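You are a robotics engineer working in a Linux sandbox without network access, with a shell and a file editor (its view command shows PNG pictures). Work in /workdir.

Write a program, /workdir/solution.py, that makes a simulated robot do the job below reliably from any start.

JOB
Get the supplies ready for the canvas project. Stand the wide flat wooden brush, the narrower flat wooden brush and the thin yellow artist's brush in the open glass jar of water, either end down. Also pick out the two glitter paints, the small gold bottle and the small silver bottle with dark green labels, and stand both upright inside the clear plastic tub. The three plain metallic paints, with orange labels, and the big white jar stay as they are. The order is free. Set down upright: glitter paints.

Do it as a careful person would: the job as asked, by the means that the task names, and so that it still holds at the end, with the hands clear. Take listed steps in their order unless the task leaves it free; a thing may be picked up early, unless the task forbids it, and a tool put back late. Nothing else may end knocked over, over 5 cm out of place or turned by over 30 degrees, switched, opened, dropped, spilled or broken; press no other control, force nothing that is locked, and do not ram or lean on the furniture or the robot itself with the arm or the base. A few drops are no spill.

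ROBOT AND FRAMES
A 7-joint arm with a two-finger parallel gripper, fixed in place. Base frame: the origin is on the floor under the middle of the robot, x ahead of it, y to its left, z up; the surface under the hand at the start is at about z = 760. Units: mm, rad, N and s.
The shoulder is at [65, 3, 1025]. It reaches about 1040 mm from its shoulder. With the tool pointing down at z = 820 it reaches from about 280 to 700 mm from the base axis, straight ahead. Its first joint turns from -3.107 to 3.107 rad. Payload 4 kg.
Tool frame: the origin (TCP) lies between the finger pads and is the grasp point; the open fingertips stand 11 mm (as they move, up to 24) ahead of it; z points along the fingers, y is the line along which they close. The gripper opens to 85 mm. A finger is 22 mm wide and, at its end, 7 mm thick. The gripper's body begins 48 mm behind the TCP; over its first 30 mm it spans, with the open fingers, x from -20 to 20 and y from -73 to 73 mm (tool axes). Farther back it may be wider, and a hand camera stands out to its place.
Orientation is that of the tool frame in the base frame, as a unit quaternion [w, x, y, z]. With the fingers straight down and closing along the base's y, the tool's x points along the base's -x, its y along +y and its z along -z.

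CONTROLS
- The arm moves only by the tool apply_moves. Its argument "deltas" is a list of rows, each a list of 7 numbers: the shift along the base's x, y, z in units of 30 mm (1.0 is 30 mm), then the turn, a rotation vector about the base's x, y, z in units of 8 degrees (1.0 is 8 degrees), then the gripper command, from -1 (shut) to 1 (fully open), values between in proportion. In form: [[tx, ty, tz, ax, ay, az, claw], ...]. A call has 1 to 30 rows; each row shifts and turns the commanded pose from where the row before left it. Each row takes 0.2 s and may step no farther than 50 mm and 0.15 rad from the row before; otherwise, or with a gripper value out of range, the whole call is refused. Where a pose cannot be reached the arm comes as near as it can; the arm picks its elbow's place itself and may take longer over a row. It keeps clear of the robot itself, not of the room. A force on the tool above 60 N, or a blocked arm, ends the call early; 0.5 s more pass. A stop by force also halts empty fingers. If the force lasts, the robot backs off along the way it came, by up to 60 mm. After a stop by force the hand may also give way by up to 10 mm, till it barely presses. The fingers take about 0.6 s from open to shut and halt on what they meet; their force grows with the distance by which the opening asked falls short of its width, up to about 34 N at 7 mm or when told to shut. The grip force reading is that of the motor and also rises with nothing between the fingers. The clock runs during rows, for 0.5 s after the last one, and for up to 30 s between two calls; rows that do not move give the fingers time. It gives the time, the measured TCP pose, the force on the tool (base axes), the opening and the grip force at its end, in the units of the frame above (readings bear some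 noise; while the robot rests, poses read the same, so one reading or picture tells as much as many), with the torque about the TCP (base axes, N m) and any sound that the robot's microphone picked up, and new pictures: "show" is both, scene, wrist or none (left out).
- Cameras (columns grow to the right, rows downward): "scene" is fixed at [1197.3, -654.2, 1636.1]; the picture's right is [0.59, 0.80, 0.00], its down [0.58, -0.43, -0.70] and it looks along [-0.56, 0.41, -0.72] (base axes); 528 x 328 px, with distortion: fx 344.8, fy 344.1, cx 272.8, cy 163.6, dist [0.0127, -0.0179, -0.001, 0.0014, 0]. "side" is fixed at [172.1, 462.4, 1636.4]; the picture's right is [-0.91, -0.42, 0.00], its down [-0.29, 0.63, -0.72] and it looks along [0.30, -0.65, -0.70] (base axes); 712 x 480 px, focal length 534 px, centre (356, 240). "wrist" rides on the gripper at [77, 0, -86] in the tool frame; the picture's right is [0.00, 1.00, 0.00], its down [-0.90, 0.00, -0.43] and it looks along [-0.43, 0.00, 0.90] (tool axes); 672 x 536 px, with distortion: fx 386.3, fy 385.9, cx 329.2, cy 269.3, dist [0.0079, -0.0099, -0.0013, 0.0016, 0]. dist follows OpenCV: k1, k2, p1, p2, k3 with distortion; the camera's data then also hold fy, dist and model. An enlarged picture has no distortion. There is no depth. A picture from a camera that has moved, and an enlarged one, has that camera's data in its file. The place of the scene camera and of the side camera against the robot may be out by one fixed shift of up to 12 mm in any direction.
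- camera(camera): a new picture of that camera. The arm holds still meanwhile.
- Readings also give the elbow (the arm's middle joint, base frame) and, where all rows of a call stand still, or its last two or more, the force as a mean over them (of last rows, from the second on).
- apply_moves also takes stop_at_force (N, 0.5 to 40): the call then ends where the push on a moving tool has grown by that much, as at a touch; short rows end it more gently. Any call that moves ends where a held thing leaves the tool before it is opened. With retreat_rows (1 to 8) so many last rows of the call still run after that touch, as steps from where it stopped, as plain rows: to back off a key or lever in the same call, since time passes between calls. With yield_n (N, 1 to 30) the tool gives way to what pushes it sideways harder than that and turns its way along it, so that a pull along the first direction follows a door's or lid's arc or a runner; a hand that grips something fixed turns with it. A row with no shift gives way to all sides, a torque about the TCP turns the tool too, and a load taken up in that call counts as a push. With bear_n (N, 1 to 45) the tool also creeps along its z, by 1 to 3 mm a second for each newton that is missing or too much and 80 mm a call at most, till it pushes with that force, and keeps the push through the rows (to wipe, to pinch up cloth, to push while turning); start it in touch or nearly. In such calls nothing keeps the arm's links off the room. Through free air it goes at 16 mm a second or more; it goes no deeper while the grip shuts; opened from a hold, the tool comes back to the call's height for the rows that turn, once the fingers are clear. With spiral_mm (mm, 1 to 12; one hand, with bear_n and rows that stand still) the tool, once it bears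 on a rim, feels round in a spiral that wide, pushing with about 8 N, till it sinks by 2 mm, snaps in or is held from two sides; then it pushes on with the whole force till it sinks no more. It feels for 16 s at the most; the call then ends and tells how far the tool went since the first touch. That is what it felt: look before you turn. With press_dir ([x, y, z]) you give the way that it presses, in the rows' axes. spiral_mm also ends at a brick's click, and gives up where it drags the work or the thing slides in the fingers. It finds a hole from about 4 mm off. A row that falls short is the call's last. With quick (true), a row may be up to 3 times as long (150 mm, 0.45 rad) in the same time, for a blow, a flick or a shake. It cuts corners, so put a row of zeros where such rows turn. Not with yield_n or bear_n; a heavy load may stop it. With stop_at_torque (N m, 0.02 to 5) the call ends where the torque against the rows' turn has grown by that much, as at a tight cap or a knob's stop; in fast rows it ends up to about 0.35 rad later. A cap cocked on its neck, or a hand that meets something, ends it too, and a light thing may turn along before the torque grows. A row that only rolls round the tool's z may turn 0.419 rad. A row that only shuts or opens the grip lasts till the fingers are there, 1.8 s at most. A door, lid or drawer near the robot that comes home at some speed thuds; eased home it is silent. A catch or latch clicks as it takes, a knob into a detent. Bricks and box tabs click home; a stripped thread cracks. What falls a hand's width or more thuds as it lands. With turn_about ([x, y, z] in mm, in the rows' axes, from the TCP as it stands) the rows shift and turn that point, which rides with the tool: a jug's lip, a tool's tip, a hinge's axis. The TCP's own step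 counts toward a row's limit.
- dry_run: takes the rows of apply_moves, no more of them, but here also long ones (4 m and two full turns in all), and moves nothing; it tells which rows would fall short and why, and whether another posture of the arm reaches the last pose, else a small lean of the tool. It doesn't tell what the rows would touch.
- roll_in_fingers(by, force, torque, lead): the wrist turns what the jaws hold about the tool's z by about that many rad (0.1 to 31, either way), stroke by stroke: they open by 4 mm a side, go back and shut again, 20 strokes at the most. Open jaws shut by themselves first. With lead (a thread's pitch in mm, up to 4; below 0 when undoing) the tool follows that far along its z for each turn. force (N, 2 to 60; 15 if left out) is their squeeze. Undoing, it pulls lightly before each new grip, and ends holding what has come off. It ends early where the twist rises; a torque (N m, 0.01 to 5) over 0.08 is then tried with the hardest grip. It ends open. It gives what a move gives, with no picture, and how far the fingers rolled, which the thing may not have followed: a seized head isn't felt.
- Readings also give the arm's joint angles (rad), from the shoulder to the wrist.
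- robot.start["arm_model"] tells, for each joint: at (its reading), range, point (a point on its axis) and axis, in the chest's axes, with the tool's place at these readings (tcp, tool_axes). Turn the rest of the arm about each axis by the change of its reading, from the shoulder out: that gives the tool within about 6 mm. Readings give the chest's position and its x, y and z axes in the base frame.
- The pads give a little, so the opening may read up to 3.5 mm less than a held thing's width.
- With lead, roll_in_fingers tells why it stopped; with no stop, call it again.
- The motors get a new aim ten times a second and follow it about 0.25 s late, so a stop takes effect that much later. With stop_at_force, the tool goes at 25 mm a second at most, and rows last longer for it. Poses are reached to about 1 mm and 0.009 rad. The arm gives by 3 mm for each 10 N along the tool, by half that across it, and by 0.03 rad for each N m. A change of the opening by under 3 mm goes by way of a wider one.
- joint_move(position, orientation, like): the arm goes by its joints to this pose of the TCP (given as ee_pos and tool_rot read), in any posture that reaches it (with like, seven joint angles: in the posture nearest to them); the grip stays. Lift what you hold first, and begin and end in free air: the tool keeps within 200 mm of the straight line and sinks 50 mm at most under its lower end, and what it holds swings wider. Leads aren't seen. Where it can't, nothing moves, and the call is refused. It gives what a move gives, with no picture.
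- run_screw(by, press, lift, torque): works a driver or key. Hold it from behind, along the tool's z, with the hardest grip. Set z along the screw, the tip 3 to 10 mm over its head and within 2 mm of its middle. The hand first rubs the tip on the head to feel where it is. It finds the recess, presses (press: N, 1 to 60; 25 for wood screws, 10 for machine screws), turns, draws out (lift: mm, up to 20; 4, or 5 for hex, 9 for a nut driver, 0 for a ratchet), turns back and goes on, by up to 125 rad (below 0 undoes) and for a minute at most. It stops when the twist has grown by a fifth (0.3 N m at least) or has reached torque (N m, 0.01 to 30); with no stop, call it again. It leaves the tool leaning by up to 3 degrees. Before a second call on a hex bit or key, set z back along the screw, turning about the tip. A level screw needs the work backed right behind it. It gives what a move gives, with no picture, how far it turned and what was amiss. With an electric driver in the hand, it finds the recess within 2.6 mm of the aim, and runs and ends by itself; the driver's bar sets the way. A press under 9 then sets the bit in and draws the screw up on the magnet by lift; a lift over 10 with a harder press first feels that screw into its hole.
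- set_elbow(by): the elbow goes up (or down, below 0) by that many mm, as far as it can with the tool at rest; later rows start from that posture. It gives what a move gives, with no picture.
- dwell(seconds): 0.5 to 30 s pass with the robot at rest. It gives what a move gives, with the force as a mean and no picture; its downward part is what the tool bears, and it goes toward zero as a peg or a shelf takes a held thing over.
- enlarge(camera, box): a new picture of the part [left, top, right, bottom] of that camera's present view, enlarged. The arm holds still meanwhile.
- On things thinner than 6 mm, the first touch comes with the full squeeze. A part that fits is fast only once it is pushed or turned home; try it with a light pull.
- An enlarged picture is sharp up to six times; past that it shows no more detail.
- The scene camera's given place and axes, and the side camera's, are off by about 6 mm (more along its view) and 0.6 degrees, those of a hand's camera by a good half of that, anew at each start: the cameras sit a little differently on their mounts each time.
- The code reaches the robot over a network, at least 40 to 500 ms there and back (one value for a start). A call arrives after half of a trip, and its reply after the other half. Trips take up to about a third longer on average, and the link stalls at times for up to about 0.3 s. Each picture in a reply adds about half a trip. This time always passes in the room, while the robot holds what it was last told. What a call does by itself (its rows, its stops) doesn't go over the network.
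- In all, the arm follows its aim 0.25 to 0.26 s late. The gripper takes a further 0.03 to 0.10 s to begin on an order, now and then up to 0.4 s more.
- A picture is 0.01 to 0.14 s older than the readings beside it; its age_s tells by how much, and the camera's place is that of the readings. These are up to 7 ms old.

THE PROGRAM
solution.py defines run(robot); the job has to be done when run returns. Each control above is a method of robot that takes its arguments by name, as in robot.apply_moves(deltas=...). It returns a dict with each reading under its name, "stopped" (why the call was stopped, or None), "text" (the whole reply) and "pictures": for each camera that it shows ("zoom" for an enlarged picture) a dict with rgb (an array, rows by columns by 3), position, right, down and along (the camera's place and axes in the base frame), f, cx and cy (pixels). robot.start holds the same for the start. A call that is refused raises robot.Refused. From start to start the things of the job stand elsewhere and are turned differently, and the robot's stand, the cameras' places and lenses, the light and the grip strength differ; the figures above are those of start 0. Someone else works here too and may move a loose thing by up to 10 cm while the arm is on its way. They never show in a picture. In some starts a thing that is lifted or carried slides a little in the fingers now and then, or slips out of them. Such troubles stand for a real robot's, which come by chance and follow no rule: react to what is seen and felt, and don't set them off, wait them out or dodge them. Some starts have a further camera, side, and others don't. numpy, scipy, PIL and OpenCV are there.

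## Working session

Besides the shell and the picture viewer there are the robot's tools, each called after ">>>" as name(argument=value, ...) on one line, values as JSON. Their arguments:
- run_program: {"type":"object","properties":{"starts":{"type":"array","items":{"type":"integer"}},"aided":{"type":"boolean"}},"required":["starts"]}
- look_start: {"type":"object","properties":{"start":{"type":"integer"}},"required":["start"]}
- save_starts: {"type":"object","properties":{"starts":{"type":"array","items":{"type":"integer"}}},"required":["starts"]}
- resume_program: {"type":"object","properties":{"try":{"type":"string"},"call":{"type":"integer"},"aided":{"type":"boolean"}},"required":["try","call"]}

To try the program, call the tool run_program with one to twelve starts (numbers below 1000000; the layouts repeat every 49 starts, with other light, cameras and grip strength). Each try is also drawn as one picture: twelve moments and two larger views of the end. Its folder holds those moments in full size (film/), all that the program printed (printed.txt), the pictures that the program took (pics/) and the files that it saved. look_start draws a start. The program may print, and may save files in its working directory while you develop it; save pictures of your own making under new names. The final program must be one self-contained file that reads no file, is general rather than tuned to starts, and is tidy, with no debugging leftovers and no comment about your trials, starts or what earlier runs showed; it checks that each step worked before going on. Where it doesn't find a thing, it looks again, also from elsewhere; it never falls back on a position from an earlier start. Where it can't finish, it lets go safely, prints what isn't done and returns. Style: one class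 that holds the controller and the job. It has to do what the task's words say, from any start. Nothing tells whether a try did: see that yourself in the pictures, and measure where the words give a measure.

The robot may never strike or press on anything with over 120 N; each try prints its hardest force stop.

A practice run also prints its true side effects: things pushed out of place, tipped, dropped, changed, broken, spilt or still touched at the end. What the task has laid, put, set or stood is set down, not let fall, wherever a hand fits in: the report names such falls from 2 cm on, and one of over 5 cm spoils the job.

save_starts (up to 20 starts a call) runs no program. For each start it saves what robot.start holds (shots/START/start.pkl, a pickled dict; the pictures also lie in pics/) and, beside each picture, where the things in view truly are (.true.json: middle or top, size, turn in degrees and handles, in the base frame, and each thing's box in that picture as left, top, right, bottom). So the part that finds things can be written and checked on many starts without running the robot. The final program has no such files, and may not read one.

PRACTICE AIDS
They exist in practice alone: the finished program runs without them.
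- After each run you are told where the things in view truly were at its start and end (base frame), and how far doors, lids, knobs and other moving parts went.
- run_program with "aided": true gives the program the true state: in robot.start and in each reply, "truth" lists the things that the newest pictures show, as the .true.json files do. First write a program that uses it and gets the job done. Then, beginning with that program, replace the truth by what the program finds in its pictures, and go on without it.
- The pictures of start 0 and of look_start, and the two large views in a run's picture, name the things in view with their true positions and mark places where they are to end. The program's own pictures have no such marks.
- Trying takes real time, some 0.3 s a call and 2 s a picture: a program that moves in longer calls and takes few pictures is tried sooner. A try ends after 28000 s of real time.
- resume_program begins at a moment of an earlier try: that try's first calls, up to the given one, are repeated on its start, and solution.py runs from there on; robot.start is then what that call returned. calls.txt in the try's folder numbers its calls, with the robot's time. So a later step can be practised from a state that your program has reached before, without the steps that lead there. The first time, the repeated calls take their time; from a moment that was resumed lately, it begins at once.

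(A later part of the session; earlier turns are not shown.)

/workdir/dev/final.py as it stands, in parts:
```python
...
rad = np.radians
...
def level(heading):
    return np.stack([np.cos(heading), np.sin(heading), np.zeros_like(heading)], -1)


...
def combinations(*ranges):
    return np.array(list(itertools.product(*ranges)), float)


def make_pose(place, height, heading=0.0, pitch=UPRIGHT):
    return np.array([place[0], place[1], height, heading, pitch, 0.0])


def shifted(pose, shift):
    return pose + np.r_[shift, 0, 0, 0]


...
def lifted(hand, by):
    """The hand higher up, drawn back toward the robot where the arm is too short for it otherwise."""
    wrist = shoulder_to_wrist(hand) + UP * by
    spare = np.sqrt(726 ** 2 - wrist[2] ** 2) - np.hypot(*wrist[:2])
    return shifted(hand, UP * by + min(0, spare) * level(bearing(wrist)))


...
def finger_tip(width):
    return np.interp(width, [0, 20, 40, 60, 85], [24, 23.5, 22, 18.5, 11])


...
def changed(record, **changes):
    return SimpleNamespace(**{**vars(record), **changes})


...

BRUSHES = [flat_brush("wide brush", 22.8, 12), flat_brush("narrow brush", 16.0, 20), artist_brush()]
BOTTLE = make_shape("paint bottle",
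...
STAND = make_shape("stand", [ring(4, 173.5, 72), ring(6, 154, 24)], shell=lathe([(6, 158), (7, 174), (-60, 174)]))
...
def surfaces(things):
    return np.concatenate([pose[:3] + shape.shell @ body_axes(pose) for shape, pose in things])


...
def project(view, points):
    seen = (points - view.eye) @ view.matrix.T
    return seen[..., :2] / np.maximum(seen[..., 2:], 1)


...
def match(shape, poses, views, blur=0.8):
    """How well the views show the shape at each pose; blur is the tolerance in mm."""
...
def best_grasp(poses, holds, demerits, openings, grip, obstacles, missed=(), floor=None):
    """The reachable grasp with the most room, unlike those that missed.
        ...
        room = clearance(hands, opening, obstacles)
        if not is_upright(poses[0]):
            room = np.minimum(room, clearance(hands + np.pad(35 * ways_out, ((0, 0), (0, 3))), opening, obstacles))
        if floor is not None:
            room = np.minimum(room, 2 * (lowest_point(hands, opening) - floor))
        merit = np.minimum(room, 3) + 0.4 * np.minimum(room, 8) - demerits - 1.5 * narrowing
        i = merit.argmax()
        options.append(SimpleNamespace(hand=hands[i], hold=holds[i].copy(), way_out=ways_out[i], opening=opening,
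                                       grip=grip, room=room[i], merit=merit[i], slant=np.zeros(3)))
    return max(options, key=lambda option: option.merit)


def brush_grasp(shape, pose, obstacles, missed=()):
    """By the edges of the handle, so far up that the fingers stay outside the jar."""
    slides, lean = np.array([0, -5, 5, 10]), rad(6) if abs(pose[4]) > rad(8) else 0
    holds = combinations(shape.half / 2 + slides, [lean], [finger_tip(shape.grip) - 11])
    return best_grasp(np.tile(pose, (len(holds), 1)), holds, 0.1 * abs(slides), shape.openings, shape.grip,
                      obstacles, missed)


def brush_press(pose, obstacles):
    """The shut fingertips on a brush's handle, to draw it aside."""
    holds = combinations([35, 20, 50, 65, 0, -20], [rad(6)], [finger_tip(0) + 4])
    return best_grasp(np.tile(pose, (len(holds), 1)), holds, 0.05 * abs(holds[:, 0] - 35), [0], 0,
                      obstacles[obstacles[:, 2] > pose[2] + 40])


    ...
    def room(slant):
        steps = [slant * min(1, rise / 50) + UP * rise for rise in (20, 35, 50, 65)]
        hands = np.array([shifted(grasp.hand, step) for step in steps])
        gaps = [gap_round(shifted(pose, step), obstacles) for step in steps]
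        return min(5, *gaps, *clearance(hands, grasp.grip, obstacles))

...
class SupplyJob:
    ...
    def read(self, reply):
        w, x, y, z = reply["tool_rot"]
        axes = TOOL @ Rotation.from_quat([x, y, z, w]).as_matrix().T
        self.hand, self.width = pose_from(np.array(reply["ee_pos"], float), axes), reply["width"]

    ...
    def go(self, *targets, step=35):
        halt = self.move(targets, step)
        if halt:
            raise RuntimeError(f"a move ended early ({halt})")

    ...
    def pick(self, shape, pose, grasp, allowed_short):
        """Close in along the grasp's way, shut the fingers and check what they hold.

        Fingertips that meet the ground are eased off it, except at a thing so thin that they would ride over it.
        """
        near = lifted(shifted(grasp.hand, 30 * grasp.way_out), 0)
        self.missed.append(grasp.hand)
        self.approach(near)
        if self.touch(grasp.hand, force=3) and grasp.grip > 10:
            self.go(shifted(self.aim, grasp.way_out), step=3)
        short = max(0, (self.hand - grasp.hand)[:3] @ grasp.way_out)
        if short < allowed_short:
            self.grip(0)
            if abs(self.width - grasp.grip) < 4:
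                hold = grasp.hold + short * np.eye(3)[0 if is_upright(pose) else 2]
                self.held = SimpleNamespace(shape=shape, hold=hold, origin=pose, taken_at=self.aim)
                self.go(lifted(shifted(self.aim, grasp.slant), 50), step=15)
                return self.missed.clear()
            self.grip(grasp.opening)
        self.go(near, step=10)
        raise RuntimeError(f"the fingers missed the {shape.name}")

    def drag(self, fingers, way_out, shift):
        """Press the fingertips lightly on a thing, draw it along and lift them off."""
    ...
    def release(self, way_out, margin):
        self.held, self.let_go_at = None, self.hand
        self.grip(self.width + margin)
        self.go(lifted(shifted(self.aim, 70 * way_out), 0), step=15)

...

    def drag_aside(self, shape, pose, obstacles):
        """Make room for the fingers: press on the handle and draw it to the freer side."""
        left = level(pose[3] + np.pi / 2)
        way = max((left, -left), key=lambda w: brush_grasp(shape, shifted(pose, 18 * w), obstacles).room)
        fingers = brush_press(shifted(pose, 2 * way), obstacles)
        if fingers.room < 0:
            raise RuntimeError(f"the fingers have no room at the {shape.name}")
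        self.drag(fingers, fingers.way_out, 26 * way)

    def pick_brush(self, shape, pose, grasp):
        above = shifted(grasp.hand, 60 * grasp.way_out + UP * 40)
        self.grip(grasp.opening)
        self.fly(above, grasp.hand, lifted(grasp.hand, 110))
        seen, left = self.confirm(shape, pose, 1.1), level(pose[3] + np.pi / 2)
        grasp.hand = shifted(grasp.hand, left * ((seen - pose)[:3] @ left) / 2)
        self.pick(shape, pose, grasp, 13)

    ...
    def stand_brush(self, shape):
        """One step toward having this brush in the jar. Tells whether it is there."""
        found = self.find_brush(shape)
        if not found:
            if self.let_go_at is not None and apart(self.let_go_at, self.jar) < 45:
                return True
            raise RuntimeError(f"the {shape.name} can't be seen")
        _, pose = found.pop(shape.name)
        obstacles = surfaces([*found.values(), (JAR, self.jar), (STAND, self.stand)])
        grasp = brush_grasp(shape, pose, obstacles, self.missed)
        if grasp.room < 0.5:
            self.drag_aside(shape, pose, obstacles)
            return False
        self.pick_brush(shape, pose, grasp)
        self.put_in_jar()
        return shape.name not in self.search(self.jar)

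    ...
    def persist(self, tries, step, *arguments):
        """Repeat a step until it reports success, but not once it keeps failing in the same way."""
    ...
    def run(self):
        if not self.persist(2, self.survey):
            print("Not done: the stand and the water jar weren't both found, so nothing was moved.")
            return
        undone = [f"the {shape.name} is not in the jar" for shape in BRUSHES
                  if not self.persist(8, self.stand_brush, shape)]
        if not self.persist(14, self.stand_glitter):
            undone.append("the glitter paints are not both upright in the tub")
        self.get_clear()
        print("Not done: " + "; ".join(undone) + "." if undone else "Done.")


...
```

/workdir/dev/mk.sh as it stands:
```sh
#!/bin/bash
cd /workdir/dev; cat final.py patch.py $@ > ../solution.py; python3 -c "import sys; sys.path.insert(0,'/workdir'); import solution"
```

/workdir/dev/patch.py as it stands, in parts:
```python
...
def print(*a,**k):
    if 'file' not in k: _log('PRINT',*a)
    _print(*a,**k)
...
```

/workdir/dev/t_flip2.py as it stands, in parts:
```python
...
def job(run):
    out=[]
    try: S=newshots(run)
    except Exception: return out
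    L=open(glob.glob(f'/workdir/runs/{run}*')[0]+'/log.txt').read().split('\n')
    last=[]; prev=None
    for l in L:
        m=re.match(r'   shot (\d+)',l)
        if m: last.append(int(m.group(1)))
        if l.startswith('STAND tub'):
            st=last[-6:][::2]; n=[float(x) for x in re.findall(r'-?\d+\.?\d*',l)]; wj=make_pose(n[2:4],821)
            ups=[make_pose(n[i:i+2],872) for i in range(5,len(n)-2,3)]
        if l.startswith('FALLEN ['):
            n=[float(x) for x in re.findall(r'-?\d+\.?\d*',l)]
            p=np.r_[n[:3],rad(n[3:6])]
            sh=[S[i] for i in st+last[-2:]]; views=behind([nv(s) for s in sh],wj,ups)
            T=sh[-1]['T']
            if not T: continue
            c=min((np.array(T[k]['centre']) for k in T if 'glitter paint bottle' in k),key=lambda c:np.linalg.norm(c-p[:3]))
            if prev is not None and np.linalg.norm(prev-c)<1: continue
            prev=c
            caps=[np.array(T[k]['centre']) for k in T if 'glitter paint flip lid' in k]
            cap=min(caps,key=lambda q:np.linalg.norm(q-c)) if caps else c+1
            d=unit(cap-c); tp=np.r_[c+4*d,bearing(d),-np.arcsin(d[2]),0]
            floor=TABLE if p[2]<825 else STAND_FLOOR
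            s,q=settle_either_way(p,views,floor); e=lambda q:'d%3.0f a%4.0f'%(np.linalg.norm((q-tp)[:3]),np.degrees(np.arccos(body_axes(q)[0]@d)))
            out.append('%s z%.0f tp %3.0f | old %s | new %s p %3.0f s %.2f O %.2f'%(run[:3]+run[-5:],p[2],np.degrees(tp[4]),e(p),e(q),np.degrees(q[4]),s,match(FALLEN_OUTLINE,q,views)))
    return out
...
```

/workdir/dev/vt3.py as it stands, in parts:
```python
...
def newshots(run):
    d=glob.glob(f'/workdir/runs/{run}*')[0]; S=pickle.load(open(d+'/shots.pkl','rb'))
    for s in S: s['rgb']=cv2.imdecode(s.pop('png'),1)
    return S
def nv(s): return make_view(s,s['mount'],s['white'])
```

```bash
cd /workdir/dev && cat > t_waist.py <<'E'
from final import *
import glob,re,ast
B={s.name:s for s in BRUSHES}
def P(t):
    n=[float(x) for x in re.findall(r'-?\d+\.?\d*',t)]; return np.r_[n[:3],rad(n[3:6])]
for d in sorted(glob.glob('../runs/025*')+glob.glob('../runs/030*')):
    L=open(d+'/log.txt').read().split('\n')
    for l in L:
        if l.startswith('SURVEY'):
            n=[float(x) for x in re.findall(r'-?\d+\.?\d*',l)]; stand=make_pose(n[:2],821)
        if l.startswith('SEARCH'): F={k:(B[k],P(v)) for k,v in ast.literal_eval(l[l.index('{'):]).items()}
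        if l.startswith('DRAG'):
            sh,pose=F.pop('narrow brush'); ob=surfaces([*F.values(),(STAND,stand)]); r=[]
            for off in (-2,2,6,10,14):
                holds=combinations([off],[rad(6)],[finger_tip(16)-8])
                r.append(best_grasp(pose[None],holds,np.zeros(1),[22],16,ob).room)
            print(d[-9:],'std %.1f'%brush_grasp(sh,pose,ob).room,np.round(r,1)); break
E
python t_waist.py
```

```text
start1046 std -4.6 [1.4 1.1 0.9 0.8 0.5]
start1047 std -4.5 [1.5 1.2 1.1 0.9 0.6]
start1048 std -4.8 [1.6 1.3 1.  0.7 0.4]
start1049 std -4.7 [1.7 1.4 1.1 0.9 0.8]
start1050 std -4.9 [1.5 1.2 0.9 0.6 0.4]
start1052 std -4.8 [1.5 1.2 0.9 0.6 0.4]
start1053 std -5.6 [ 1.1  0.7  0.3 -0.1 -0.4]
start1054 std -4.7 [1.6 1.3 1.  0.8 0.7]
start1055 std -4.7 [1.  0.9 0.7 0.4 0.1]
start1056 std -4.7 [1.7 1.4 1.1 0.8 0.5]
start1057 std -3.6 [1.9 1.6 1.4 1.1 0.9]
start1058 std -4.7 [1.1 0.9 0.8 0.5 0.2]
start1031 std -4.4 [1.4 1.2 1.1 0.8 0.5]
start1037 std -4.9 [1.4 1.1 1.  0.8 0.5]
start1040 std -4.3 [1.6 1.3 1.2 1.  0.7]
start1044 std -4.9 [1.4 1.1 0.8 0.7 0.5]
start1046 std -4.4 [1.5 1.4 1.1 0.8 0.5]
start1052 std -4.8 [1.5 1.2 0.9 0.7 0.6]
start1055 std -5.1 [1.2 0.9 0.7 0.6 0.3]
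start1057 std -4.7 [1.1 1.  0.8 0.5 0.2]
```

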